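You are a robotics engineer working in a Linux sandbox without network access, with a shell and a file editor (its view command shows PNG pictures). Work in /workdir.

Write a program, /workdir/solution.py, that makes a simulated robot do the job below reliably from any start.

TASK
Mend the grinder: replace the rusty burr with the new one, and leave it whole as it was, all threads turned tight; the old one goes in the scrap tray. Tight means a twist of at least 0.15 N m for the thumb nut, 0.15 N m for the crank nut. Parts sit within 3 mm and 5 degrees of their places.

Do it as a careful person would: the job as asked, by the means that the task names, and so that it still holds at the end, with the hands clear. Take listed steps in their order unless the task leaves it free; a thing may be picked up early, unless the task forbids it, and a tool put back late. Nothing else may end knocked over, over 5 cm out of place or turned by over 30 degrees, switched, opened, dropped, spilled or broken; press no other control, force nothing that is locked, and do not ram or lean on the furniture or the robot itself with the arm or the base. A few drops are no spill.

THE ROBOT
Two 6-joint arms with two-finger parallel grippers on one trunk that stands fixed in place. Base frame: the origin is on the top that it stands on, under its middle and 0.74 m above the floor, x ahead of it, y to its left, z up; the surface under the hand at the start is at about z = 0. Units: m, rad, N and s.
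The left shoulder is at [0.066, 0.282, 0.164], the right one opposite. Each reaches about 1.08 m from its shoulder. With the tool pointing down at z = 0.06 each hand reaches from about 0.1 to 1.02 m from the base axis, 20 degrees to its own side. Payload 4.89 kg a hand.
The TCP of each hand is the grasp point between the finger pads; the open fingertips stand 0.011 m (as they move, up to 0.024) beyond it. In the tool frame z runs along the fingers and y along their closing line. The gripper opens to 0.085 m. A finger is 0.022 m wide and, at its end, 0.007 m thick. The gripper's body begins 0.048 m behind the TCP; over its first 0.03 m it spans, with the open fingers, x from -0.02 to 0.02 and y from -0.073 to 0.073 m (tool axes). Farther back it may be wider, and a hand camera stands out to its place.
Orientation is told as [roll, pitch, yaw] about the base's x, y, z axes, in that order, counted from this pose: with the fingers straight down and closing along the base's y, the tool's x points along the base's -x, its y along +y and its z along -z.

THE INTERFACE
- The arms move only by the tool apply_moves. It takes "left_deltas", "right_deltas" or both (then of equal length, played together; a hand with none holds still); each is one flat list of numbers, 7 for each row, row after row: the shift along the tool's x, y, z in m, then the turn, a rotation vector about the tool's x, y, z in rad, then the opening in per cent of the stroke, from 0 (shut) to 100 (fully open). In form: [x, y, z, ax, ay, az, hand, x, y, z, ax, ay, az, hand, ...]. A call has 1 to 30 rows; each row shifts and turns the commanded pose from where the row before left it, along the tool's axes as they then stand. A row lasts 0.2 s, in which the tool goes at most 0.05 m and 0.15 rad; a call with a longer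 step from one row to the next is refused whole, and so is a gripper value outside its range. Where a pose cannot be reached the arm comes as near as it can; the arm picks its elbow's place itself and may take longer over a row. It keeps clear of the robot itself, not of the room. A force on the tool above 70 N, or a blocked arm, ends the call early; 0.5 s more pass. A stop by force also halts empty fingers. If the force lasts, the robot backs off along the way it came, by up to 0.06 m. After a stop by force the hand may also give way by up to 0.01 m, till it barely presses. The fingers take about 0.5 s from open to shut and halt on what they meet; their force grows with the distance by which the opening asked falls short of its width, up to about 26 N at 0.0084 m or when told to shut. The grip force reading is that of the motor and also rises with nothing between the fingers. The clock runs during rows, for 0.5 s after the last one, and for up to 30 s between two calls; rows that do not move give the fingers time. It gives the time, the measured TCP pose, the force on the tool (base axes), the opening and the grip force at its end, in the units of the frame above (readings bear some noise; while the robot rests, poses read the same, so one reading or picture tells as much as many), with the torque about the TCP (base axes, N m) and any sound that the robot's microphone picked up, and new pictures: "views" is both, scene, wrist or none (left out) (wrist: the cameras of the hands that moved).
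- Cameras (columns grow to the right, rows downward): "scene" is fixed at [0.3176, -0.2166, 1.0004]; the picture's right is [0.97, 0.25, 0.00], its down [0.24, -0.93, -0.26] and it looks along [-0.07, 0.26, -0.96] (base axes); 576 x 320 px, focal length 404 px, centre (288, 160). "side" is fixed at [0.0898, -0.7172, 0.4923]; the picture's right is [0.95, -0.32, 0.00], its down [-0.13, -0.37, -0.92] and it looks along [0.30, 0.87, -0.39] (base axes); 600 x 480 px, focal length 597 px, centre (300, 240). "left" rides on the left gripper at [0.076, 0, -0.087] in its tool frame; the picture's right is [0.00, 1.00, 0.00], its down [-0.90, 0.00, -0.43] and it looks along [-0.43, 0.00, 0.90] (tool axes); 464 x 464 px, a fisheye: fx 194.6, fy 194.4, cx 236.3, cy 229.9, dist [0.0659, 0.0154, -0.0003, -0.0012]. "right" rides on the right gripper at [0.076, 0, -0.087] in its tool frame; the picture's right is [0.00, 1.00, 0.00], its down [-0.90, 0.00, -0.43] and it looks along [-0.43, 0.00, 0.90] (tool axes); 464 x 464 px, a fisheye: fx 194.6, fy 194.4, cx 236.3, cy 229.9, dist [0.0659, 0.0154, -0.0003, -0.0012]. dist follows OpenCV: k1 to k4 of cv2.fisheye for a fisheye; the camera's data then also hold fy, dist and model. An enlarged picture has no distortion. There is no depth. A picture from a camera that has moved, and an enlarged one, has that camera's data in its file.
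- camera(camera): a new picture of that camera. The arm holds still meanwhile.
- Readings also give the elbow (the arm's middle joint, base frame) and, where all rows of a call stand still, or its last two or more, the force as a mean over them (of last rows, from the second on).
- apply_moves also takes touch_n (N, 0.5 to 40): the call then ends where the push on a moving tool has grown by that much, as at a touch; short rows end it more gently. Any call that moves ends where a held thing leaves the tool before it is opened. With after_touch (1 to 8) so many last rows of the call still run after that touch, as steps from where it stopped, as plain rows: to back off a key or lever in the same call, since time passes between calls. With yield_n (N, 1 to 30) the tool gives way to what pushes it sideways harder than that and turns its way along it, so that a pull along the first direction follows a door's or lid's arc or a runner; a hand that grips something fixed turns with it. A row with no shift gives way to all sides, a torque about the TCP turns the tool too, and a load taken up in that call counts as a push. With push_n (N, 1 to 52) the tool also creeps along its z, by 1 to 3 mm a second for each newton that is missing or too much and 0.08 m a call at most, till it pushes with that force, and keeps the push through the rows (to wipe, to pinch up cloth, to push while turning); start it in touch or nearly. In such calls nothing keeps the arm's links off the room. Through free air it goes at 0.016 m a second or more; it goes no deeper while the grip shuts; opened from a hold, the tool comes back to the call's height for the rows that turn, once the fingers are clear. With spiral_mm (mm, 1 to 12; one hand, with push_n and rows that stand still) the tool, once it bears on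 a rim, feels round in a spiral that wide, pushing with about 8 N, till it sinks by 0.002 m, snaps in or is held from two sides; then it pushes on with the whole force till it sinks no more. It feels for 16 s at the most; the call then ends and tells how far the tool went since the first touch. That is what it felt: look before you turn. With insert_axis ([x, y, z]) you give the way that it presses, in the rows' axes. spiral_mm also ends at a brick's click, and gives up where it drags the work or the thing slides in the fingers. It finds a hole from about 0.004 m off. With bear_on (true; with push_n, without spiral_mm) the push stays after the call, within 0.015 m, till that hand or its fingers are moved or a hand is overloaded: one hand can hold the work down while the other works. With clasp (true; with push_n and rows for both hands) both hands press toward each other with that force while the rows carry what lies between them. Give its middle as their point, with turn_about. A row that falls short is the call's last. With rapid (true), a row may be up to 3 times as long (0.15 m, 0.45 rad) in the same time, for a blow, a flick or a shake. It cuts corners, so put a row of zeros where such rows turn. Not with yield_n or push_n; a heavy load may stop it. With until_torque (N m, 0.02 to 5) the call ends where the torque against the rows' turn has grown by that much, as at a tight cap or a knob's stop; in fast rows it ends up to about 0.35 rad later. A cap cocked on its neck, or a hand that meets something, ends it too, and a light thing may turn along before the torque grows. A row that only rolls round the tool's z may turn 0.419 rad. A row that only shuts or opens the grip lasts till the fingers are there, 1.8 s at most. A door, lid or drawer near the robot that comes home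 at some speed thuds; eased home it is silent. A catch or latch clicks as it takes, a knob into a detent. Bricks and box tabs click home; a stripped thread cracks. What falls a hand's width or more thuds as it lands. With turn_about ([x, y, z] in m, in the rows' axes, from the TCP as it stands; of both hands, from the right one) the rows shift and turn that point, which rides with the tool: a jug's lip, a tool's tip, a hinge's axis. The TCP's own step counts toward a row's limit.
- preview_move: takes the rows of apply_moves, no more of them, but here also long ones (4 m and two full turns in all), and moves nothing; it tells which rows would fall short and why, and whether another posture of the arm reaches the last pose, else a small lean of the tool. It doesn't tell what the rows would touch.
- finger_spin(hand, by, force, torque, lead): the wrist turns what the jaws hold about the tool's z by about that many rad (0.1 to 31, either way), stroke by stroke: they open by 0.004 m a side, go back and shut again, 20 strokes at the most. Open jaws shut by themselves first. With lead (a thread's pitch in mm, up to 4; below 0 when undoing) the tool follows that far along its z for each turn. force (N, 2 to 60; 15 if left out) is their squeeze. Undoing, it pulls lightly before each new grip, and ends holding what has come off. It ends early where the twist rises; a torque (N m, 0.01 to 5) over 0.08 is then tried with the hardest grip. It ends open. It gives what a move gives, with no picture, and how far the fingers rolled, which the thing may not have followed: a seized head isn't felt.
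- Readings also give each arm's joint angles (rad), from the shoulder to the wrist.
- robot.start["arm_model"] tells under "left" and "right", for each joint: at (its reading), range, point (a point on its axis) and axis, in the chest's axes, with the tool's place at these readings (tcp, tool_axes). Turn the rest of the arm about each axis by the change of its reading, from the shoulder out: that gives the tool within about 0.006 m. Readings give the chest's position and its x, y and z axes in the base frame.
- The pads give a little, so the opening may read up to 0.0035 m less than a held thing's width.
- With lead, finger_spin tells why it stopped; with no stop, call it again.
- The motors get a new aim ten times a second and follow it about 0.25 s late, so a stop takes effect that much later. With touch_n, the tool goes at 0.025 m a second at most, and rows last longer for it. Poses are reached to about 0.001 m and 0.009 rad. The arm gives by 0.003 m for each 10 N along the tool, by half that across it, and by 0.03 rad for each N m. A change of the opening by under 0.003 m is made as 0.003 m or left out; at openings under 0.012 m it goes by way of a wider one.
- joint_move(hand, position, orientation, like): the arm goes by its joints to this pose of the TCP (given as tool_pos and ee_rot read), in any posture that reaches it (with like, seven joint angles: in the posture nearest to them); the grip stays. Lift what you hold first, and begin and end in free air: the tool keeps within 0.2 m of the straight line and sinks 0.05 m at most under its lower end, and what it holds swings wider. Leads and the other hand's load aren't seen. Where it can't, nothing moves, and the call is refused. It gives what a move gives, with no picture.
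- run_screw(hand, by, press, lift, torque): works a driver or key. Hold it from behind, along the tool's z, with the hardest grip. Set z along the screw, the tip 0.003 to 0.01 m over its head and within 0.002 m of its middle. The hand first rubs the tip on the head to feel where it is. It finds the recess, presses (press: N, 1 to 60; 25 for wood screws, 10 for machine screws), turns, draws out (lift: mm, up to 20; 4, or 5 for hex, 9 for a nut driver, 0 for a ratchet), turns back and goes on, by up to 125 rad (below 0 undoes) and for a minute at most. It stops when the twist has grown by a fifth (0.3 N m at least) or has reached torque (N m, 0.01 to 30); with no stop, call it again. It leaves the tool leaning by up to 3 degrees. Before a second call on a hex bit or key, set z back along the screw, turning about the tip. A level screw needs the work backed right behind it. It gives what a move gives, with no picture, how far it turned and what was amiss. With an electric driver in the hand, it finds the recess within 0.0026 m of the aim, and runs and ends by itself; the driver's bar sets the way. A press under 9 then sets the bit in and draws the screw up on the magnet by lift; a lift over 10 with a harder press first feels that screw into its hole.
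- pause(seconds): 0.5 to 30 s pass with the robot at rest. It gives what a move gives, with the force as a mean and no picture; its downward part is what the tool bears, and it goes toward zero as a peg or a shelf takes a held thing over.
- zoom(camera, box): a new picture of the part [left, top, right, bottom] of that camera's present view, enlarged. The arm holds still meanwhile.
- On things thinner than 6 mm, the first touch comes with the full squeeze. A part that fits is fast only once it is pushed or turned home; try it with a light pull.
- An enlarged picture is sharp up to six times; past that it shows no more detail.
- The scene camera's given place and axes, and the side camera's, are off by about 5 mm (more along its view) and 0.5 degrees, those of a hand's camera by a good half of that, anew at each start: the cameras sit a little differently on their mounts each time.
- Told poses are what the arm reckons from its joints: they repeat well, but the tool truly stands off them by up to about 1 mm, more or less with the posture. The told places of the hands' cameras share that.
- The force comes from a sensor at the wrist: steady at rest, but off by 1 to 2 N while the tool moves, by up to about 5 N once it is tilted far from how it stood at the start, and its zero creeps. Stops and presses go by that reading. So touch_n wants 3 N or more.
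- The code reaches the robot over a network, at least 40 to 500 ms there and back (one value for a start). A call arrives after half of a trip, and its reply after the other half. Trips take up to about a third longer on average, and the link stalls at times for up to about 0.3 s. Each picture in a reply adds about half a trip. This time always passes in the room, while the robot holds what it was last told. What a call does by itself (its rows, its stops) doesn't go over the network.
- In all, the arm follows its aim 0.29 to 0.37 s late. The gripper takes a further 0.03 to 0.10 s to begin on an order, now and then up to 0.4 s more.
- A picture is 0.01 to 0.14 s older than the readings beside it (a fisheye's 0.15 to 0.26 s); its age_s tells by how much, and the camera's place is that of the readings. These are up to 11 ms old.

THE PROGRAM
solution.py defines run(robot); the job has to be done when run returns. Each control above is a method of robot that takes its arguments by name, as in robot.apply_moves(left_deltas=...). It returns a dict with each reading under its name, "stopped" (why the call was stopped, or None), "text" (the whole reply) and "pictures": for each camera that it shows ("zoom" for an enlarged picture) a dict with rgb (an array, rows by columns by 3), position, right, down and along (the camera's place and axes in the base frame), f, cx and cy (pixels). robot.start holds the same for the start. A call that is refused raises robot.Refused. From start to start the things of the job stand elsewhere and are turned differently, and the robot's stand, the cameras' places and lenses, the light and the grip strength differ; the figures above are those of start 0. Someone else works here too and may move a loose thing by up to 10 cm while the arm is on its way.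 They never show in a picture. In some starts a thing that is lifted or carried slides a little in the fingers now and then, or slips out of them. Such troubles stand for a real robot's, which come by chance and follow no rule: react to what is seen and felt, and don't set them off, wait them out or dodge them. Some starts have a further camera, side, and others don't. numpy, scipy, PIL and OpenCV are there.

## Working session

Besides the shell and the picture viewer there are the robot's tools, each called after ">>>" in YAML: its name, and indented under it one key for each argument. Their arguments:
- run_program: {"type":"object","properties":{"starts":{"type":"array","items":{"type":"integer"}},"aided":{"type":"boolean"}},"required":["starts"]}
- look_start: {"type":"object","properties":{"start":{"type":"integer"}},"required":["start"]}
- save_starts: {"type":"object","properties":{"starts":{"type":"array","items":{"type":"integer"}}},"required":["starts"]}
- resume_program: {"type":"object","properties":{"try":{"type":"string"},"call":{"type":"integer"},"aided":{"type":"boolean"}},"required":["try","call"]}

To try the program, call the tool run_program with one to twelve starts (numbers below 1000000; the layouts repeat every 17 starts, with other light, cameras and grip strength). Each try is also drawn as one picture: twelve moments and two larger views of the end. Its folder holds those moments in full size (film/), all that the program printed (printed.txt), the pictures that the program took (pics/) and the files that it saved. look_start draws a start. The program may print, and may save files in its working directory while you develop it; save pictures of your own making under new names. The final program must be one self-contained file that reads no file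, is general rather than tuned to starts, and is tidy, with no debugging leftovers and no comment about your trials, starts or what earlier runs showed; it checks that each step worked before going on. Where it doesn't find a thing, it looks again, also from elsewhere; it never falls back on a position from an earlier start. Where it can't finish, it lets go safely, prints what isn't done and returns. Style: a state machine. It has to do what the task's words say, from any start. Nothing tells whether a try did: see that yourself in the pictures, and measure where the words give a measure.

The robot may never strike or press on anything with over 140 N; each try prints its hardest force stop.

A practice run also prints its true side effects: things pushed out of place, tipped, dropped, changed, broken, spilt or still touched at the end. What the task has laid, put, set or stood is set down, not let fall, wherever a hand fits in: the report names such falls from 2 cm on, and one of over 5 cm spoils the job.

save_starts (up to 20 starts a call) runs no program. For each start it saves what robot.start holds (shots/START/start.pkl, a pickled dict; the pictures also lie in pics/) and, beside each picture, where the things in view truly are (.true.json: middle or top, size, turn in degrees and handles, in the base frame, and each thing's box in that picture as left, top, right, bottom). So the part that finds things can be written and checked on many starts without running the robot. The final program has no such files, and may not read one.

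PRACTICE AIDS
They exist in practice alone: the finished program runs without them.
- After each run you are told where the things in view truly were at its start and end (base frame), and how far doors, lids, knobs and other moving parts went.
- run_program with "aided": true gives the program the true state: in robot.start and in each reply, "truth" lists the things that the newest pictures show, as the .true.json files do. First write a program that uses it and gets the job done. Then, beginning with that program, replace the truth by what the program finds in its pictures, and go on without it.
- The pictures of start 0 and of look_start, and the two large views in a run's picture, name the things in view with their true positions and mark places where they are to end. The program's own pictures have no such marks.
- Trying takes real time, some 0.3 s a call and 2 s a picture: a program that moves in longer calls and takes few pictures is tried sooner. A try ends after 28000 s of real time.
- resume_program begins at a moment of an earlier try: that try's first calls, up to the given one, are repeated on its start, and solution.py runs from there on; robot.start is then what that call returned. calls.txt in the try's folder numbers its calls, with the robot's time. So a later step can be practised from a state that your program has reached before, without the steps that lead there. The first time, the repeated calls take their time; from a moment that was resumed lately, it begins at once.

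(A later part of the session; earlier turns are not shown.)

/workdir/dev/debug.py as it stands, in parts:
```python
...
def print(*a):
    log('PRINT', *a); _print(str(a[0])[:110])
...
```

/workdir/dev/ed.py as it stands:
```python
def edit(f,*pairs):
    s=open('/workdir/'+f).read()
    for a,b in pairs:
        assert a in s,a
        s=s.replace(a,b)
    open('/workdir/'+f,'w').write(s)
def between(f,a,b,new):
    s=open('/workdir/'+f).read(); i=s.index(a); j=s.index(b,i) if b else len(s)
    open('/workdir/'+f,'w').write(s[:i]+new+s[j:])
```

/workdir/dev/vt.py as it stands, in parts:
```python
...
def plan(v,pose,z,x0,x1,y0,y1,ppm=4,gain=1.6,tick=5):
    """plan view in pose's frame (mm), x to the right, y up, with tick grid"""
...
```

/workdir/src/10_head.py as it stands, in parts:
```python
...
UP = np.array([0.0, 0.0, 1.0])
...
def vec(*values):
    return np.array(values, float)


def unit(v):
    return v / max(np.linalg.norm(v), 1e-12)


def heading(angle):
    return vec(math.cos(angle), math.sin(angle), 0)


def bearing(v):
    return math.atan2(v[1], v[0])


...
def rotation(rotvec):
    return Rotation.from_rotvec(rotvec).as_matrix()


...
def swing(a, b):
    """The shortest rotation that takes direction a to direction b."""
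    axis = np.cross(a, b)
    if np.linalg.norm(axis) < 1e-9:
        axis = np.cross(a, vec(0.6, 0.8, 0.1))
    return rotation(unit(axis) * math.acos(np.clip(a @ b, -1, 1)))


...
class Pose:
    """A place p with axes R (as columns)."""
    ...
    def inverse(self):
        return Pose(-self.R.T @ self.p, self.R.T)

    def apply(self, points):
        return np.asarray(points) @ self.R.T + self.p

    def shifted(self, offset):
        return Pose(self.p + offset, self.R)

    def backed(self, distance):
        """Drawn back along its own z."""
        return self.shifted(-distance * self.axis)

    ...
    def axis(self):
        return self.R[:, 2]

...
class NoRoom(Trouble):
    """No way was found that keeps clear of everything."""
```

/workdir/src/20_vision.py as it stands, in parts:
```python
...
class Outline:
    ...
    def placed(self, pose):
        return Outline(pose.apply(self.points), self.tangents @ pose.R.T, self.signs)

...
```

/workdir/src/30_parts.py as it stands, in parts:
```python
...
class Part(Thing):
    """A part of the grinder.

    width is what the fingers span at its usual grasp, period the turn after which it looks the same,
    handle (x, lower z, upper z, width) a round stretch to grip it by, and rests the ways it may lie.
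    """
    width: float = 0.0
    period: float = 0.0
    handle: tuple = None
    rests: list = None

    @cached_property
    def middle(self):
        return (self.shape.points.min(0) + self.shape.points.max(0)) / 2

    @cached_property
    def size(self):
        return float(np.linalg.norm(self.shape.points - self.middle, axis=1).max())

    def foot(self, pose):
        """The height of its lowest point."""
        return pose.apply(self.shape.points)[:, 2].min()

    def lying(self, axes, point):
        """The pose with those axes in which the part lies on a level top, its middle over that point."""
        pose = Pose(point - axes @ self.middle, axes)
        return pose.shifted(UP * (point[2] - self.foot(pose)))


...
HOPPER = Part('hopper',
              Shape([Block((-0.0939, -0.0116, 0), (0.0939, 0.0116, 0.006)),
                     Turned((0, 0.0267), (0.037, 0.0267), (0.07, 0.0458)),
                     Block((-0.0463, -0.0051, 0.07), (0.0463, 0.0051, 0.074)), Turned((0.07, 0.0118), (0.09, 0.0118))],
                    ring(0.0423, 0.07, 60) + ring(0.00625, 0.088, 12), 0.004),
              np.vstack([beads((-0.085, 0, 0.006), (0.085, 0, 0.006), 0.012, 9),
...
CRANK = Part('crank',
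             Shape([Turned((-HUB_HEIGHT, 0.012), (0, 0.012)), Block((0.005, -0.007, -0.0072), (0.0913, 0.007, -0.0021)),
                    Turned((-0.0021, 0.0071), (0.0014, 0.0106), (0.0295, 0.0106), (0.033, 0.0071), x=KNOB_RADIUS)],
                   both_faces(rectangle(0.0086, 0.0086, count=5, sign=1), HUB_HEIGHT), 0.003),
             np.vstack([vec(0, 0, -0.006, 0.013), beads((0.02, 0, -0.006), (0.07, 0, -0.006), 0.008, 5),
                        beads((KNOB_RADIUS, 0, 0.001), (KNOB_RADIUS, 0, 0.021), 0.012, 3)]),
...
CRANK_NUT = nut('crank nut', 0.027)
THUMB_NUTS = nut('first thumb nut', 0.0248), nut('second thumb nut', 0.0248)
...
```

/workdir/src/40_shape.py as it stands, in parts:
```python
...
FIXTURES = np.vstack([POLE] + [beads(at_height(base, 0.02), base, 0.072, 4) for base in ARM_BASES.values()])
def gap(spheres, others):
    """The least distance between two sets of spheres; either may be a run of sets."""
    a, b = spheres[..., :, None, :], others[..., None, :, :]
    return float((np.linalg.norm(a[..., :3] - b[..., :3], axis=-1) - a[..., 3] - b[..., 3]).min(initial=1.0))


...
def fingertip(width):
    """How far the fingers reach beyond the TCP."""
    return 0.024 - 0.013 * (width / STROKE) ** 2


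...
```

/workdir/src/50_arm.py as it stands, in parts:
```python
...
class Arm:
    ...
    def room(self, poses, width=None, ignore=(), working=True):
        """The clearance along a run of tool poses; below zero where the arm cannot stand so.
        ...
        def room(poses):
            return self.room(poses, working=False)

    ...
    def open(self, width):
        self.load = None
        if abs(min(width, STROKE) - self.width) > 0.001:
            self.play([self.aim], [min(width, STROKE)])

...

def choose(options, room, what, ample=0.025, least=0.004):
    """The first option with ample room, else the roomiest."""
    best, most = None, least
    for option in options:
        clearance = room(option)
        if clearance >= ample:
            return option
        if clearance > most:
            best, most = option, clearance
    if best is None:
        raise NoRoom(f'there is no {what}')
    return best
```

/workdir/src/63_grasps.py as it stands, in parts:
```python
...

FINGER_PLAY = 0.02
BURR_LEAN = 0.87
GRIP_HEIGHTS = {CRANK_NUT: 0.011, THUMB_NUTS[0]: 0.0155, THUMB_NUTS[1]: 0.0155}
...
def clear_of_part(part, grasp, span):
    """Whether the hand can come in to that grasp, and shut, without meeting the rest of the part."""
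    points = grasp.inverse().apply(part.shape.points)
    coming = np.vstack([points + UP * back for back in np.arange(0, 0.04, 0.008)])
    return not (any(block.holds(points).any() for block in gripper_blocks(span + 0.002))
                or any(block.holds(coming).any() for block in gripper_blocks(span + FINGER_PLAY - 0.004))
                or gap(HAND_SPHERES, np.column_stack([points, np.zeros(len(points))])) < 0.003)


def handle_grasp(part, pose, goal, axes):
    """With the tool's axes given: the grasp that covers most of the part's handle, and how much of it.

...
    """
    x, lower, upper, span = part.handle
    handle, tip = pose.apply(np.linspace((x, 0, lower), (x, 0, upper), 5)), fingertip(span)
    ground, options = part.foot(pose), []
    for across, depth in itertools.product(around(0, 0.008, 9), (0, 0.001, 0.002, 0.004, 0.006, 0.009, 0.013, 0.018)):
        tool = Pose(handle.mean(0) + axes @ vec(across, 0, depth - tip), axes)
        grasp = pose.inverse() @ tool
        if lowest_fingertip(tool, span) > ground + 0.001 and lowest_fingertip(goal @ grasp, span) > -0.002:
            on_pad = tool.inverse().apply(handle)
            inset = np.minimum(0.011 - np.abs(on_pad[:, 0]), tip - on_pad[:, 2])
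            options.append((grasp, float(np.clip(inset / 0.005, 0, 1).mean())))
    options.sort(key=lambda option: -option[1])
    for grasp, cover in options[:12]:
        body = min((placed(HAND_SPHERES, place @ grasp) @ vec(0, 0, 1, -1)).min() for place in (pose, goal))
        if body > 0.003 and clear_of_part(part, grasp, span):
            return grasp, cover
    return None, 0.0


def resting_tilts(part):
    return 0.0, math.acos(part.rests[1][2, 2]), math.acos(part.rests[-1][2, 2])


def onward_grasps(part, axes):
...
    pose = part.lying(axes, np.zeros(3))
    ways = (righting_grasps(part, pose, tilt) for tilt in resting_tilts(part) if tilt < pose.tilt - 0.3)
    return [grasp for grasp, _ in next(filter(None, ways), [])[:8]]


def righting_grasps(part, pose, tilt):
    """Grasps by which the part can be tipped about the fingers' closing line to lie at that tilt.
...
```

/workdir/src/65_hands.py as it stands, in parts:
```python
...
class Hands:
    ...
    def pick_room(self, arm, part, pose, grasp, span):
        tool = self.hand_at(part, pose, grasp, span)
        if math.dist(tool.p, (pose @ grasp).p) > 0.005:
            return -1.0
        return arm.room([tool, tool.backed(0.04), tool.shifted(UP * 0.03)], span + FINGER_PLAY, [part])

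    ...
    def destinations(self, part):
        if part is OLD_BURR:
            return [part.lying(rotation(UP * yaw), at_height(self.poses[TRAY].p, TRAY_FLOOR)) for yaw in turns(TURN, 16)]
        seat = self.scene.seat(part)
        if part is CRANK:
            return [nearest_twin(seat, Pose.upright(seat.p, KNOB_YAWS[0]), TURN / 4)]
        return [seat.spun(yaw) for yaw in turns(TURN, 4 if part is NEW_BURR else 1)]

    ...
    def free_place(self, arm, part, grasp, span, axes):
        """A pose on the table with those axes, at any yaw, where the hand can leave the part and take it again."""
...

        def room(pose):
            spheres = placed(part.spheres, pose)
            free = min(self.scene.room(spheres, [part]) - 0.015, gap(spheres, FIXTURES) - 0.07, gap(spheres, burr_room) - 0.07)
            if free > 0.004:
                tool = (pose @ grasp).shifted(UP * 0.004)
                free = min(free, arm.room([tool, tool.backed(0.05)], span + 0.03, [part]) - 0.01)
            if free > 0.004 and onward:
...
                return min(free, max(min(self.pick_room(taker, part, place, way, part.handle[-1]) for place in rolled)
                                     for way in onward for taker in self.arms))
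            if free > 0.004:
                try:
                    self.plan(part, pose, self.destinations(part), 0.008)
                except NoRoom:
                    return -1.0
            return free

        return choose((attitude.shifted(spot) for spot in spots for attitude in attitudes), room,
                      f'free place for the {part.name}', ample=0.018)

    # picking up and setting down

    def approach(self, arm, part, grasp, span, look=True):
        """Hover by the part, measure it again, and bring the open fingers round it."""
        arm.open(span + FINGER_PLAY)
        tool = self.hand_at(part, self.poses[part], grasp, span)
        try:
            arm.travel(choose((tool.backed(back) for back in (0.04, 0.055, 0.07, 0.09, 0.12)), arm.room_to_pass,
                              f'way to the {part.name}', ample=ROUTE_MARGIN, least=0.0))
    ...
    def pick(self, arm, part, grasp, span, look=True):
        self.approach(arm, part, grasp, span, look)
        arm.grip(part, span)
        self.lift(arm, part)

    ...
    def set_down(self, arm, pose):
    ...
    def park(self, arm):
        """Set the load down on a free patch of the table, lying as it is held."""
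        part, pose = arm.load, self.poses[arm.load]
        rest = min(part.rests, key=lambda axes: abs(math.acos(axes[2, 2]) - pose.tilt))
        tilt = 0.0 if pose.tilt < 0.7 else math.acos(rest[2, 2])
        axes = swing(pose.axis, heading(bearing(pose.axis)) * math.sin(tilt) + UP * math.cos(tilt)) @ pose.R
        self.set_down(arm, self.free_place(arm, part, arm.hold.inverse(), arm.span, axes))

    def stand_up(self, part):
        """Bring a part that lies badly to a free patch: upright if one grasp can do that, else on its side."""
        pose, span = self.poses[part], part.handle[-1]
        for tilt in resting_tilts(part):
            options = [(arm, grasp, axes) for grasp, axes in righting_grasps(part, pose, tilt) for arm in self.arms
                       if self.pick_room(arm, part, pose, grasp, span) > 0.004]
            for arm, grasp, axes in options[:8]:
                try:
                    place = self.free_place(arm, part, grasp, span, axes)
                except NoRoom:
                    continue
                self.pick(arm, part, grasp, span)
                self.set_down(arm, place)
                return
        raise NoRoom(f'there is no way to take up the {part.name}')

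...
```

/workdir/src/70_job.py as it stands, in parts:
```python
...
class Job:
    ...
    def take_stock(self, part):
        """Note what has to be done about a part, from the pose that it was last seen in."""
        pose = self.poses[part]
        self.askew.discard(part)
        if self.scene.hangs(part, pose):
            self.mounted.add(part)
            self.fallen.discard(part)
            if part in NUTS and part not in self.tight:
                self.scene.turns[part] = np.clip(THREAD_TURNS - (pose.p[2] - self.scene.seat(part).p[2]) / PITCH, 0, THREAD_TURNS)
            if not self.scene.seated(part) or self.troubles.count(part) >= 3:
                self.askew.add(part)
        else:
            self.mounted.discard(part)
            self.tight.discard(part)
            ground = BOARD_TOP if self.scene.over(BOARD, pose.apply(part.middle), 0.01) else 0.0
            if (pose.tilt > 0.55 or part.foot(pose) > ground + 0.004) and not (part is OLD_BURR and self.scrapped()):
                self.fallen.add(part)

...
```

```bash
cd /workdir; python3 - <<'E'
exec(open('dev/ed.py').read())
edit('src/50_arm.py',
("""def choose(options, room, what, ample=0.025, least=0.004):
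    \"\"\"The first option with ample room, else the roomiest.\"\"\"
    best, most = None, least
    for option in options:
        clearance = room(option)
""","""def choose(options, room, what, ample=0.025, least=0.004, further=()):
    \"\"\"The first option with ample room, else the roomiest; further are more costly measures of its room.\"\"\"
    best, most = None, least
    for option in options:
        clearance = room(option)
        for measure in further:
            if clearance > most:
                clearance = min(clearance, measure(option))
"""))
between('src/65_hands.py',"        def room(pose):\n            spheres = placed(part.spheres, pose)","    # picking up and setting down","""        def for_part(pose):
            spheres = placed(part.spheres, pose)
            return min(self.scene.room(spheres, [part]) - 0.015, gap(spheres, FIXTURES) - 0.07, gap(spheres, burr_room) - 0.07)

        def for_hand(pose):
            tool = (pose @ grasp).shifted(UP * 0.004)
            return arm.room([tool, tool.backed(0.05), tool.shifted(UP * 0.08)], span + 0.03, [part]) - 0.01

        def for_righting(pose):
            rolled = [pose.shifted(0.012 * side * np.cross(UP, pose.axis)) for side in (1, -1)]
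            return max(min(self.pick_room(taker, part, place, way, part.handle[-1]) for place in rolled)
                       for way in onward for taker in self.arms)

        def for_fitting(pose):
            try:
                self.plan(part, pose, self.destinations(part), 0.006)
            except NoRoom:
                return -1.0
            return 1.0

        return choose((attitude.shifted(spot) for spot in spots for attitude in attitudes), for_part,
                      f'free place for the {part.name}', 0.018, further=(for_hand, for_righting if onward else for_fitting))

""")
E
grep -n "# picking up and setting down" src/65_hands.py; cat > dev/t25.py <<'E'
exec(open('/workdir/dev/vt.py').read())
def pitch(tool): return round(math.degrees(math.acos(-tool.R[2,2]))*np.sign(tool.R[2,0]))
for part in (NEW_BURR,CRANK_NUT,THUMB_NUTS[0],HOPPER,CRANK):
  for R in part.rests[1:]:
    pose=part.lying(R,vec(0,0,0))
    for tilt in resting_tilts(part):
        G=righting_grasps(part,pose,tilt); print(part.name,round(math.degrees(pose.tilt)),'->',round(math.degrees(tilt)),len(G),list(dict.fromkeys((pitch(pose@g),pitch(part.lying(a,vec(0,0,0))@g)) for g,a in G))[:8],'onward',len(onward_grasps(part,G[0][1])) if G else '')
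E
OMP_NUM_THREADS=1 python3 dev/t25.py
```

```text
119:    # picking up and setting down
new burr 106 -> 0 3 [(-45, 61), (60, -46), (67, -39)] onward 0Traceback (most recent call last):
  File "/workdir/dev/t25.py", line 7, in <module>
    G=righting_grasps(part,pose,tilt); print(part.name,round(math.degrees(pose.tilt)),'->',round(math.degrees(tilt)),len(G),list(dict.fromkeys((pitch(pose@g),pitch(part.lying(a,vec(0,0,0))@g)) for g,a in G))[:8],'onward',len(onward_grasps(part,G[0][1])) if G else '')
                                                                                                                                 ~~~~~~~~~~~~~^^^^^^^^^^^^^^^^^^^^^^^^^^^^^^^^^^^^^^^^^^^^^^^^^^^^^^^^^^^^^^^^
  File "/workdir/dev/t25.py", line 7, in <genexpr>
    G=righting_grasps(part,pose,tilt); print(part.name,round(math.degrees(pose.tilt)),'->',round(math.degrees(tilt)),len(G),list(dict.fromkeys((pitch(pose@g),pitch(part.lying(a,vec(0,0,0))@g)) for g,a in G))[:8],'onward',len(onward_grasps(part,G[0][1])) if G else '')
                                                                                                                                                ~~~~~^^^^^^^^
  File "/workdir/dev/t25.py", line 2, in pitch
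    def pitch(tool): return round(math.degrees(math.acos(-tool.R[2,2]))*np.sign(tool.R[2,0]))
                                               ~~~~~~~~~^^^^^^^^^^^^^^
ValueError: math domain error
```

```bash
cd /workdir; sed -i 's/math.acos(-tool.R\[2,2\])/math.acos(np.clip(-tool.R[2,2],-1,1))/' dev/t25.py; OMP_NUM_THREADS=1 python3 dev/t25.py; grep -n "acos" src/*.py | cut -c1-150
```

```text
new burr 106 -> 0 3 [(-45, 61), (60, -46), (67, -39)] onward 0
new burr 106 -> 106 34 [(0, 0), (-7, -7), (7, 7), (-15, -15), (15, 15), (22, 22), (-22, -22), (-30, -30)] onward 3
new burr 106 -> 180 14 [(-37, 37), (37, -37), (-30, 44), (30, -44), (-45, 29), (45, -29), (-22, 52), (22, -52)] onward 8
new burr 180 -> 0 0 [] onward 
new burr 180 -> 106 168 [(-37, 37), (37, -37), (-30, 44), (30, -44), (45, -29), (-45, 29), (-22, 52), (52, -22)] onward 3
new burr 180 -> 180 408 [(0, 0), (-7, -7), (7, 7), (-15, -15), (15, 15), (22, 22), (-22, -22), (-30, -30)] onward 8
crank nut 90 -> 0 8 [(52, -38), (-30, 60), (45, -45), (-45, 45), (-37, 53), (60, -30), (67, -23), (-52, 38)] onward 0
crank nut 90 -> 90 34 [(0, 0), (-7, -7), (7, 7), (-15, -15), (15, 15), (22, 22), (-22, -22), (-30, -30)] onward 8
crank nut 90 -> 180 5 [(-30, 60), (-45, 45), (45, -45), (-37, 53), (60, -30)] onward 8
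crank nut 180 -> 0 0 [] onward 
crank nut 180 -> 90 12 [(-30, 60)] onward 8
crank nut 180 -> 180 264 [(0, 0), (-7, -7), (7, 7), (-15, -15), (15, 15), (-22, -22), (22, 22), (-30, -30)] onward 8
first thumb nut 90 -> 0 8 [(45, -45), (-45, 45), (-37, 53), (52, -38), (-30, 60), (60, -30), (-52, 38), (67, -23)] onward 0
first thumb nut 90 -> 90 32 [(0, 0), (-7, -7), (7, 7), (-15, -15), (15, 15), (22, 22), (-22, -22), (-30, -30)] onward 8
first thumb nut 90 -> 180 2 [(-30, 60), (60, -30)] onward 0
first thumb nut 180 -> 0 0 [] onward 
first thumb nut 180 -> 90 0 [] onward 
first thumb nut 180 -> 180 264 [(0, 0), (7, 7), (-7, -7), (-15, -15), (15, 15), (22, 22), (-22, -22), (-30, -30)] onward 0
hopper 75 -> 0 1 [(-7, 68)] onward 0
hopper 75 -> 75 13 [(0, 0), (7, 7), (-7, -7), (-15, -15), (15, 15), (22, 22), (-22, -22), (-30, -30)] onward 1
hopper 75 -> 150 10 [(-37, 38), (-30, 45), (30, -45), (-22, 53), (22, -53), (-15, 60), (15, -60), (-7, 68)] onward 8
hopper 150 -> 0 0 [] onward 
hopper 150 -> 75 11 [(37, -38), (-37, 38), (45, -30), (-45, 30), (52, -23), (-52, 23), (60, -15), (-60, 15)] onward 1
hopper 150 -> 150 11 [(-37, -37), (37, 37), (45, 45), (-45, -45), (52, 52), (-52, -52), (60, 60), (-60, -60)] onward 8
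crank 91 -> 0 9 [(60, -31), (45, -46), (-45, 46), (-22, 69), (-37, 54), (37, -54), (-30, 61), (52, -39)] onward 0
crank 91 -> 91 29 [(0, 0), (-7, -7), (7, 7), (15, 15), (-15, -15), (22, 22), (-22, -22), (-30, -30)] onward 8
crank 91 -> 160 11 [(-22, 47), (22, -47), (30, -39), (-30, 39), (-15, 54), (-37, 32), (37, -32), (-7, 62)] onward 8
crank 91 -> 0 9 [(60, -31), (45, -46), (-45, 46), (-22, 69), (37, -54), (-37, 54), (-30, 61), (52, -39)] onward 0
crank 91 -> 91 29 [(0, 0), (-7, -7), (7, 7), (-15, -15), (15, 15), (22, 22), (-22, -22), (30, 30)] onward 8
crank 91 -> 160 11 [(22, -47), (-22, 47), (-30, 39), (30, -39), (-15, 54), (-37, 32), (37, -32), (-7, 62)] onward 8
crank 160 -> 0 0 [] onward 
crank 160 -> 91 0 [] onward 
crank 160 -> 160 0 [] onward 
src/10_head.py:75:    return rotation(unit(axis) * math.acos(np.clip(a @ b, -1, 1)))
src/10_head.py:122:        return math.acos(np.clip(self.R[2, 2], -1, 1))
src/25_solids.py:36:                    out = heading(bearing(eye - axis) + side * math.acos(reach))
src/63_grasps.py:62:    return 0.0, math.acos(part.rests[1][2, 2]), math.acos(part.rests[-1][2, 2])
src/63_grasps.py:88:                slant = max(abs(pitch), math.acos(np.clip(-(axes @ pose.R.T @ tool)[2, 2], -1, 1)))
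src/65_hands.py:200:        rest = min(part.rests, key=lambda axes: abs(math.acos(axes[2, 2]) - pose.tilt))
src/65_hands.py:201:        tilt = 0.0 if pose.tilt < 0.7 else math.acos(rest[2, 2])
```

```bash
cd /workdir; python3 - <<'E'
exec(open('dev/ed.py').read())
edit('src/63_grasps.py',("FINGER_PLAY = 0.02\n","FINGER_PLAY = 0.014\n"),("if body > 0.003 and","if body > 0 and"),
("span + FINGER_PLAY - 0.004","span + FINGER_PLAY - 0.002"))
open('src/63_grasps.py','a').write('''

def end_grasps(part, pose):
    """Grasps by the two end faces, for a nut or a burr that lies on its side."""
    if part in (CRANK, HOPPER) or abs(pose.axis[2]) > 0.5:
        return []
    down, grasps = unit(pose.axis * pose.axis[2] - UP), []
    for pitch, side in itertools.product((0, 0.3, -0.3, 0.6, -0.6), (1, -1)):
        closing, fingers = side * pose.axis, rotation(pose.axis * pitch) @ down
        place = pose.apply(part.middle) - fingers * (fingertip(part.length) - 0.007)
        grasps.append(pose.inverse() @ Pose(place, np.column_stack([np.cross(closing, fingers), closing, fingers])))
    return grasps
''')
edit('src/30_parts.py',("""    def foot(self, pose):""","""    @cached_property
    def length(self):
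        return float(np.ptp(self.shape.points[:, 2]))

    def foot(self, pose):"""))
between('src/65_hands.py',"        pose, span = self.poses[part], part.handle[-1]\n","        raise NoRoom(f'there is no way to take up","""        pose = self.poses[part]
        ways = itertools.chain(((part.handle[-1], righting_grasps(part, pose, tilt)) for tilt in resting_tilts(part)),
                               [(part.length, [(grasp, nearest_rest(part, pose)) for grasp in end_grasps(part, pose)])])
        for span, grasps in ways:
            options = ((arm, grasp, axes) for grasp, axes in grasps for arm in self.arms
                       if self.pick_room(arm, part, pose, grasp, span) > 0.003)
            for arm, grasp, axes in itertools.islice(options, 6):
                try:
                    place = self.free_place(arm, part, grasp, span, axes)
                except NoRoom:
                    continue
                self.pick(arm, part, grasp, span)
                return self.set_down(arm, place)
""")
between('src/65_hands.py',"        part, pose = arm.load, self.poses[arm.load]\n","    def stand_up(self, part):","""        axes = nearest_rest(arm.load, self.poses[arm.load])
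        self.set_down(arm, self.free_place(arm, arm.load, arm.hold.inverse(), arm.span, axes))

""")
edit('src/63_grasps.py',("def onward_grasps(","""def nearest_rest(part, pose):
    \"\"\"The part's axes when it is tipped from that pose to the nearest way of lying.\"\"\"
    tilt = min(resting_tilts(part), key=lambda rest: abs(rest - pose.tilt))
    return swing(pose.axis, heading(bearing(pose.axis)) * math.sin(tilt) + UP * math.cos(tilt)) @ pose.R


def onward_grasps("""))
E
export OMP_NUM_THREADS=1; python3 dev/t25.py | grep "180 -> 90"; timeout 500 python3 dev/mc.py 0 45 > tmp/o0 2>&1 & timeout 500 python3 dev/mc.py 100 45 > tmp/o1 2>&1; wait; cat tmp/o0 tmp/o1 | wc -l; cat tmp/o0 tmp/o1 | grep -v "troubles 1 " | cut -c1-220;  cat tmp/o0 tmp/o1 | grep -o "regrasps [0-9]*" | sort | uniq -c
```

```text
crank nut 180 -> 90 12 [(-30, 60)] onward 8
first thumb nut 180 -> 90 0 [] onward 
41
105 L4 OK  hopper nth 1 at [ 0.37  -0.088  0.045] tilt 150 regrasps 3 troubles 2 14s ['STAND_UP: the left arm finds no free way', 'The grinder is mended.']
109 L9 BAD second thumb nut nth 0 at [0.157 0.255 0.007] tilt 180 regrasps 9 troubles 10 34s ['STAND_UP: there is no way to take up the second thumb nut']
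127 L8 OK  crank nut nth 1 at [0.238 0.149 0.007] tilt 0 regrasps 1 troubles 2 13s ['START_CRANK_NUT: there is no way to grip the crank nut', 'The grinder is mended.']
128 L12 BAD hopper nth 1 at [0.419 0.004 0.045] tilt 150 regrasps 9 troubles 10 14s ['STAND_UP: there is no way to take up the hopper']
129 L9 OK  first thumb nut nth 0 at [0.192 0.034 0.007] tilt 0 regrasps 1 troubles 2 12s ['FIT_THUMB_NUT: there is no way to grip the first thumb nut', 'The grinder is mended.']
133 L8 BAD new burr nth 0 at [0.131 0.154 0.015] tilt 106 regrasps 9 troubles 10 10s ['STAND_UP: there is no way to take up the new burr']
135 L8 OK  second thumb nut nth 1 at [0.094 0.231 0.007] tilt 0 regrasps 1 troubles 2 12s ['FIT_THUMB_NUT: there is no way to grip the second thumb nut', 'The grinder is mended.']
138 L10 BAD hopper nth 1 at [0.142 0.017 0.045] tilt 150 regrasps 9 troubles 10 11s ['STAND_UP: there is no way to take up the hopper']
     12 regrasps 0
      9 regrasps 1
     15 regrasps 2
      1 regrasps 3
      4 regrasps 9
```

```bash
cd /workdir && ls && wc -l src/*.py && cat dev/build.sh && cat src/63_grasps.py
```

```text
dev
pics
runs
shots
show_truth.py
solution.py
src
src_v1
src_v2
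start0
tmp
   153 src/10_head.py
   229 src/20_vision.py
    74 src/25_solids.py
   127 src/30_parts.py
   155 src/40_shape.py
   302 src/50_arm.py
    89 src/55_sight.py
   239 src/60_eyes.py
   110 src/63_grasps.py
   398 src/65_hands.py
   358 src/70_job.py
  2234 total
#!/bin/bash
# usage: build.sh [stop_at] [extra file]
cd /workdir; cat src/*.py dev/debug.py > solution.py; echo "STOP_AT = ${1:-999}" >> solution.py; [ -n "$2" ] && cat $2 >> solution.py; python3 -c "import solution" && wc -l solution.py


# ---------------------------------------------------------------- grasps: poses of the tool in a part's axes

FINGER_PLAY = 0.014
BURR_LEAN = 0.87
GRIP_HEIGHTS = {CRANK_NUT: 0.011, THUMB_NUTS[0]: 0.0155, THUMB_NUTS[1]: 0.0155}


def on_nut(nut_, pose, yaw):
    """The tool's pose on an upright nut."""
    return tool_pose(pose.p + UP * GRIP_HEIGHTS[nut_], yaw)


def usual_grasps(part):
    """The grasps with which a part goes on and comes off.

    At a burr the hand leans, camera on top, so that the spindle passes between the camera and the fingers.
    """
    if part in NUTS:
        return [on_nut(part, ORIGIN, yaw) for yaw in turns(TURN, 12)]
    if part in BURRS:
        return [tool_pose((0, 0, -0.013), yaw, BURR_LEAN).backed(0.012) for yaw in turns(TURN, 24)]
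    if part is HOPPER:
        return [tool_pose((0, 0, 0.096), yaw) for yaw in (0, math.pi)]
    return [tool_pose((0.028, 0, 0.01), 0)]


def clear_of_part(part, grasp, span):
    """Whether the hand can come in to that grasp, and shut, without meeting the rest of the part."""
    points = grasp.inverse().apply(part.shape.points)
    coming = np.vstack([points + UP * back for back in np.arange(0, 0.04, 0.008)])
    return not (any(block.holds(points).any() for block in gripper_blocks(span + 0.002))
                or any(block.holds(coming).any() for block in gripper_blocks(span + FINGER_PLAY - 0.002))
                or gap(HAND_SPHERES, np.column_stack([points, np.zeros(len(points))])) < 0.003)


def handle_grasp(part, pose, goal, axes):
    """With the tool's axes given: the grasp that covers most of the part's handle, and how much of it.

    The hand stays off the ground both where the part lies (pose) and where it is to stand (goal).
    """
    x, lower, upper, span = part.handle
    handle, tip = pose.apply(np.linspace((x, 0, lower), (x, 0, upper), 5)), fingertip(span)
    ground, options = part.foot(pose), []
    for across, depth in itertools.product(around(0, 0.008, 9), (0, 0.001, 0.002, 0.004, 0.006, 0.009, 0.013, 0.018)):
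        tool = Pose(handle.mean(0) + axes @ vec(across, 0, depth - tip), axes)
        grasp = pose.inverse() @ tool
        if lowest_fingertip(tool, span) > ground + 0.001 and lowest_fingertip(goal @ grasp, span) > -0.002:
            on_pad = tool.inverse().apply(handle)
            inset = np.minimum(0.011 - np.abs(on_pad[:, 0]), tip - on_pad[:, 2])
            options.append((grasp, float(np.clip(inset / 0.005, 0, 1).mean())))
    options.sort(key=lambda option: -option[1])
    for grasp, cover in options[:12]:
        body = min((placed(HAND_SPHERES, place @ grasp) @ vec(0, 0, 1, -1)).min() for place in (pose, goal))
        if body > 0 and clear_of_part(part, grasp, span):
            return grasp, cover
    return None, 0.0


def resting_tilts(part):
    return 0.0, math.acos(part.rests[1][2, 2]), math.acos(part.rests[-1][2, 2])


def nearest_rest(part, pose):
    """The part's axes when it is tipped from that pose to the nearest way of lying."""
    tilt = min(resting_tilts(part), key=lambda rest: abs(rest - pose.tilt))
    return swing(pose.axis, heading(bearing(pose.axis)) * math.sin(tilt) + UP * math.cos(tilt)) @ pose.R


def onward_grasps(part, axes):
    """The best grasps by which a part that lies with those axes is brought nearer to standing."""
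    pose = part.lying(axes, np.zeros(3))
    ways = (righting_grasps(part, pose, tilt) for tilt in resting_tilts(part) if tilt < pose.tilt - 0.3)
    return [grasp for grasp, _ in next(filter(None, ways), [])[:8]]


def righting_grasps(part, pose, tilt):
    """Grasps by which the part can be tipped about the fingers' closing line to lie at that tilt.

    Returns (grasp, the part's new axes), the best first.
    """
    lean = bearing(pose.axis)
    found = []
    for yaw in lean + turns(TURN, 2 if math.sin(pose.tilt) > 0.15 else 12):
        toward = heading(lean if math.sin(pose.tilt) > 0.15 else yaw)
        for side in (1, -1) if tilt and pose.tilt > 2.9 else (1,):
            axes = swing(pose.axis, side * toward * math.sin(tilt) + UP * math.cos(tilt)) @ pose.R
            if tilt and part in (CRANK, HOPPER) and abs(axes[2, 0]) > 0.2:
                continue
            goal = part.lying(axes, np.zeros(3))
            for pitch in around(0, 1.3, 21):
                tool = tool_axes(yaw, pitch)
                slant = max(abs(pitch), math.acos(np.clip(-(axes @ pose.R.T @ tool)[2, 2], -1, 1)))
                grasp, cover = handle_grasp(part, pose, goal, tool) if slant < 1.35 else (None, 0.0)
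                if cover > 0.3:
                    found.append((cover - 0.5 * slant, grasp, axes))
    return [option[1:] for option in sorted(found, key=lambda option: -option[0])]


def end_grasps(part, pose):
    """Grasps by the two end faces, for a nut or a burr that lies on its side."""
    if part in (CRANK, HOPPER) or abs(pose.axis[2]) > 0.5:
        return []
    down, grasps = unit(pose.axis * pose.axis[2] - UP), []
    for pitch, side in itertools.product((0, 0.3, -0.3, 0.6, -0.6), (1, -1)):
        closing, fingers = side * pose.axis, rotation(pose.axis * pitch) @ down
        place = pose.apply(part.middle) - fingers * (fingertip(part.length) - 0.007)
        grasps.append(pose.inverse() @ Pose(place, np.column_stack([np.cross(closing, fingers), closing, fingers])))
    return grasps
```

```bash
cd /workdir && cat src/10_head.py src/30_parts.py && cat dev/t25.py dev/ed.py
```

```text
"""Mend the coffee grinder: swap the rusty burr for the new one and rebuild the grinder.

The job is a state machine (class Job). Every part is found with the hand cameras by
fitting its edges, is measured again in the fingers before it is put on, and every
step is checked by sight or by feel before the next begins.
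"""
import copy
import itertools
import math
from dataclasses import dataclass
from enum import Enum, auto
from functools import cached_property, partial

import cv2
import numpy as np
from scipy.optimize import least_squares
from scipy.spatial.transform import Rotation

# ---------------------------------------------------------------- geometry

UP = np.array([0.0, 0.0, 1.0])
TOOL_DOWN = np.diag([-1.0, 1.0, -1.0])
TURN = 2 * math.pi


def vec(*values):
    return np.array(values, float)


def unit(v):
    return v / max(np.linalg.norm(v), 1e-12)


def heading(angle):
    return vec(math.cos(angle), math.sin(angle), 0)


def bearing(v):
    return math.atan2(v[1], v[0])


def at_height(point, z):
    return vec(point[0], point[1], z)


def flat_distance(a, b):
    return math.hypot(a[0] - b[0], a[1] - b[1])


def wrap(angle, period=TURN):
    return (angle + period / 2) % period - period / 2


def turns(period, count):
    return np.arange(count) * period / count


def around(middle, reach, count):
    return middle + np.linspace(-reach, reach, count)


def rotation(rotvec):
    return Rotation.from_rotvec(rotvec).as_matrix()


def rotvec_of(matrix):
    return Rotation.from_matrix(matrix).as_rotvec()


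def swing(a, b):
    """The shortest rotation that takes direction a to direction b."""
    axis = np.cross(a, b)
    if np.linalg.norm(axis) < 1e-9:
        axis = np.cross(a, vec(0.6, 0.8, 0.1))
    return rotation(unit(axis) * math.acos(np.clip(a @ b, -1, 1)))


def tool_axes(yaw, pitch=0.0):
    return Rotation.from_euler('xyz', [0, pitch, yaw]).as_matrix() @ TOOL_DOWN


@dataclass(frozen=True)
class Pose:
    """A place p with axes R (as columns)."""
    p: np.ndarray
    R: np.ndarray

    @staticmethod
    def upright(point, yaw=0.0):
        return Pose(np.array(point, float), rotation(UP * yaw))

    def __matmul__(self, other):
        return Pose(self.p + self.R @ other.p, self.R @ other.R)

    def inverse(self):
        return Pose(-self.R.T @ self.p, self.R.T)

    def apply(self, points):
        return np.asarray(points) @ self.R.T + self.p

    def shifted(self, offset):
        return Pose(self.p + offset, self.R)

    def backed(self, distance):
        """Drawn back along its own z."""
        return self.shifted(-distance * self.axis)

    def spun(self, angle):
        """Turned about its own z."""
        return self @ Pose.upright([0, 0, 0], angle)

    @property
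    def axis(self):
        return self.R[:, 2]

    @property
    def yaw(self):
        return bearing(self.R[:, 0])

    @property
    def tilt(self):
        return math.acos(np.clip(self.R[2, 2], -1, 1))


ORIGIN = Pose.upright([0, 0, 0])


def tool_pose(point, yaw, pitch=0.0):
    return Pose(np.array(point, float), tool_axes(yaw, pitch))


def tool_yaw(pose):
    return bearing(pose.R[:, 1]) - math.pi / 2


def glide(start, goal, step=0.04, turn_step=0.14, whole_turns=0):
    """Evenly spaced poses from just after start to goal; whole_turns takes the yaw the other way round."""
    yaw = wrap(tool_yaw(goal) - tool_yaw(start)) + whole_turns * TURN
    lean = rotvec_of(rotation(-UP * yaw) @ goal.R @ start.R.T)
    shift = goal.p - start.p
    count = max(1, math.ceil(np.linalg.norm(shift) / step - 1e-6),
                math.ceil(math.hypot(abs(yaw) + abs(lean[2]), np.linalg.norm(lean[:2])) / turn_step))
    shares = np.arange(1, count + 1)[:, None] / count
    axes = rotation(shares * UP * yaw) @ rotation(shares * lean) @ start.R
    return [Pose(start.p + share * shift, R) for share, R in zip(shares, axes)]


class Trouble(Exception):
    """A step did not go as it should."""


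class NoRoom(Trouble):
    """No way was found that keeps clear of everything."""


# ---------------------------------------------------------------- the things of the job

BOX_TOP, STUD_RADIUS, STUD_TOP = 0.088, 0.082, 0.106
THUMB_NUT_TOP, BURR_TOP, HUB_TOP, SPINDLE_TOP, CRANK_NUT_TOP = 0.108, 0.122, 0.197, 0.209, 0.2115
NUT_HEIGHT, BURR_HEIGHT, HUB_HEIGHT = 0.014, 0.030, 0.012
KNOB_RADIUS, HOPPER_RIM, TRAY_FLOOR, BOARD_TOP = 0.085, 0.158, 0.004, 0.01
PITCH, THREAD_TURNS = 0.001, 6.0


def beads(a, b, radius, count):
    """A row of spheres (x, y, z, radius) from a to b."""
    return np.column_stack([np.linspace(a, b, count), np.full(count, radius)])


def tipped(*degrees):
    """Attitudes, each tipped by (about x, about y) from upright."""
    return [rotation(np.radians([x, y, 0])) for x, y in degrees]


@dataclass(frozen=True, eq=False)
class Thing:
    """What a thing looks like and the room it takes: spheres, and a block (middle, half sizes)."""
    name: str
    shape: object
    spheres: np.ndarray
    block: tuple = None


@dataclass(frozen=True, eq=False)
class Part(Thing):
    """A part of the grinder.

    width is what the fingers span at its usual grasp, period the turn after which it looks the same,
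    handle (x, lower z, upper z, width) a round stretch to grip it by, and rests the ways it may lie.
    """
    width: float = 0.0
    period: float = 0.0
    handle: tuple = None
    rests: list = None

    @cached_property
    def middle(self):
        return (self.shape.points.min(0) + self.shape.points.max(0)) / 2

    @cached_property
    def size(self):
        return float(np.linalg.norm(self.shape.points - self.middle, axis=1).max())

    @cached_property
    def length(self):
        return float(np.ptp(self.shape.points[:, 2]))

    def foot(self, pose):
        """The height of its lowest point."""
        return pose.apply(self.shape.points)[:, 2].min()

    def lying(self, axes, point):
        """The pose with those axes in which the part lies on a level top, its middle over that point."""
        pose = Pose(point - axes @ self.middle, axes)
        return pose.shifted(UP * (point[2] - self.foot(pose)))


def both_faces(outline, height):
    return outline + outline.placed(Pose(-UP * height, rotation(vec(math.pi, 0, 0))))


def nut(name, width):
    radius = width / 2
    shape = Shape([Turned((-NUT_HEIGHT, 0.007), (-0.009, 0.007)),
                   Turned((-0.009, radius - 0.001), (-0.008, radius), (-0.001, radius), (0, radius - 0.001))],
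                  both_faces(ring(0.0033, count=16), NUT_HEIGHT))
    return Part(name, shape, vec(0, 0, -NUT_HEIGHT / 2, radius + 0.001)[None], width=width,
                handle=(0, -0.008, -0.001, width), rests=tipped((0, 0), (90, 0), (180, 0)))


def burr(name):
    shape = Shape([Turned((-BURR_HEIGHT, 0.01775), (-0.021, 0.01775), (0, 0.0118))],
                  both_faces(rectangle(0.01264, 0.01264, count=12, sign=1), BURR_HEIGHT), 0.003, 0.0004)
    return Part(name, shape, vec(0, 0, -0.019, 0.019)[None], width=0.036, period=TURN / 4,
                handle=(0, -0.029, -0.019, 0.036), rests=tipped((0, 0), (106, 0), (180, 0)))


NOTHING = np.zeros((0, 4))
DIAGONAL = Pose.upright([0, 0, 0], math.pi / 4)
LEAFLET_SLOPE = Pose(vec(0.082, 0, 0.125), rotation(vec(0, 0.468, 0)))
SCREW_TIP = ring(0.003, -0.0008, 24, -1) + ring(0.0021, 0, 16)
CRANK_ARM = (line((0.015, -0.007, -0.003), (0.072, -0.007, -0.003), 14)
             + line((0.072, 0.007, -0.003), (0.015, 0.007, -0.003), 14))

BOX = Thing('box', rectangle(0.148, 0.148, BOX_TOP, count=10).placed(DIAGONAL),
            vec((STUD_RADIUS, 0, 0.1, 0.007), (-STUD_RADIUS, 0, 0.1, 0.007)),
            (DIAGONAL.shifted(UP * BOX_TOP / 2), vec(0.078, 0.078, BOX_TOP / 2)))
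SPINDLE = Thing('spindle', rectangle(0.008, 0.008, HUB_TOP - SPINDLE_TOP) + ring(0.0021, count=16),
                beads((0, 0, -0.003), (0, 0, -0.09), 0.006, 9))
HOPPER = Part('hopper',
              Shape([Block((-0.0939, -0.0116, 0), (0.0939, 0.0116, 0.006)),
                     Turned((0, 0.0267), (0.037, 0.0267), (0.07, 0.0458)),
                     Block((-0.0463, -0.0051, 0.07), (0.0463, 0.0051, 0.074)), Turned((0.07, 0.0118), (0.09, 0.0118))],
                    ring(0.0423, 0.07, 60) + ring(0.00625, 0.088, 12), 0.004),
              np.vstack([beads((-0.085, 0, 0.006), (0.085, 0, 0.006), 0.012, 9),
                         vec((0, 0, 0.025, 0.028), (0, 0, 0.08, 0.014)),
                         np.column_stack([ring(0.033, 0.058, count=10).points, np.full(10, 0.016)])]),
              width=0.0233, period=TURN / 2, handle=(0, 0.014, 0.034, 0.0534),
              rests=tipped((0, 0), (75, 0), (150, 0)))
CRANK = Part('crank',
             Shape([Turned((-HUB_HEIGHT, 0.012), (0, 0.012)), Block((0.005, -0.007, -0.0072), (0.0913, 0.007, -0.0021)),
                    Turned((-0.0021, 0.0071), (0.0014, 0.0106), (0.0295, 0.0106), (0.033, 0.0071), x=KNOB_RADIUS)],
                   both_faces(rectangle(0.0086, 0.0086, count=5, sign=1), HUB_HEIGHT), 0.003),
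             np.vstack([vec(0, 0, -0.006, 0.013), beads((0.02, 0, -0.006), (0.07, 0, -0.006), 0.008, 5),
                        beads((KNOB_RADIUS, 0, 0.001), (KNOB_RADIUS, 0, 0.021), 0.012, 3)]),
             width=0.0139, period=TURN, handle=(KNOB_RADIUS, 0.01, 0.028, 0.0212),
             rests=tipped((0, 3), (91, 0), (-91, 0), (0, 160)))
CRANK_NUT = nut('crank nut', 0.027)
THUMB_NUTS = nut('first thumb nut', 0.0248), nut('second thumb nut', 0.0248)
NUTS = (CRANK_NUT, *THUMB_NUTS)
BURRS = OLD_BURR, NEW_BURR = burr('rusty burr'), burr('new burr')
TRAY = Thing('scrap tray', rectangle(0.13, 0.11, 0.025), NOTHING,
             (Pose.upright([0, 0, 0.0125]), vec(0.065, 0.055, 0.0125)))
BOARD = Thing('spares board', rectangle(0.12, 0.12, 0.01), beads((0, 0, 0.012), (0, 0, 0.022), 0.008, 3),
              (Pose.upright([0, 0, 0.005]), vec(0.06, 0.06, 0.005)))
LEAFLET = Thing('leaflet',
                line((0, 0.21, 0.002), (0, -0.21, 0.002), 14, -1)
                + line((0, -0.21, 0), (0.067, -0.21, 0.132), 5, -1)
                + line((0.067, 0.21, 0.132), (0, 0.21, 0), 5, -1),
                beads((0.15, -0.15, 0), (0.15, 0.15, 0), 0.07, 4), (LEAFLET_SLOPE, vec(0.018, 0.21, 0.15)))
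exec(open('/workdir/dev/vt.py').read())
def pitch(tool): return round(math.degrees(math.acos(np.clip(-tool.R[2,2],-1,1)))*np.sign(tool.R[2,0]))
for part in (NEW_BURR,CRANK_NUT,THUMB_NUTS[0],HOPPER,CRANK):
  for R in part.rests[1:]:
    pose=part.lying(R,vec(0,0,0))
    for tilt in resting_tilts(part):
        G=righting_grasps(part,pose,tilt); print(part.name,round(math.degrees(pose.tilt)),'->',round(math.degrees(tilt)),len(G),list(dict.fromkeys((pitch(pose@g),pitch(part.lying(a,vec(0,0,0))@g)) for g,a in G))[:8],'onward',len(onward_grasps(part,G[0][1])) if G else '')
def edit(f,*pairs):
    s=open('/workdir/'+f).read()
    for a,b in pairs:
        assert a in s,a
        s=s.replace(a,b)
    open('/workdir/'+f,'w').write(s)
def between(f,a,b,new):
    s=open('/workdir/'+f).read(); i=s.index(a); j=s.index(b,i) if b else len(s)
    open('/workdir/'+f,'w').write(s[:i]+new+s[j:])
```

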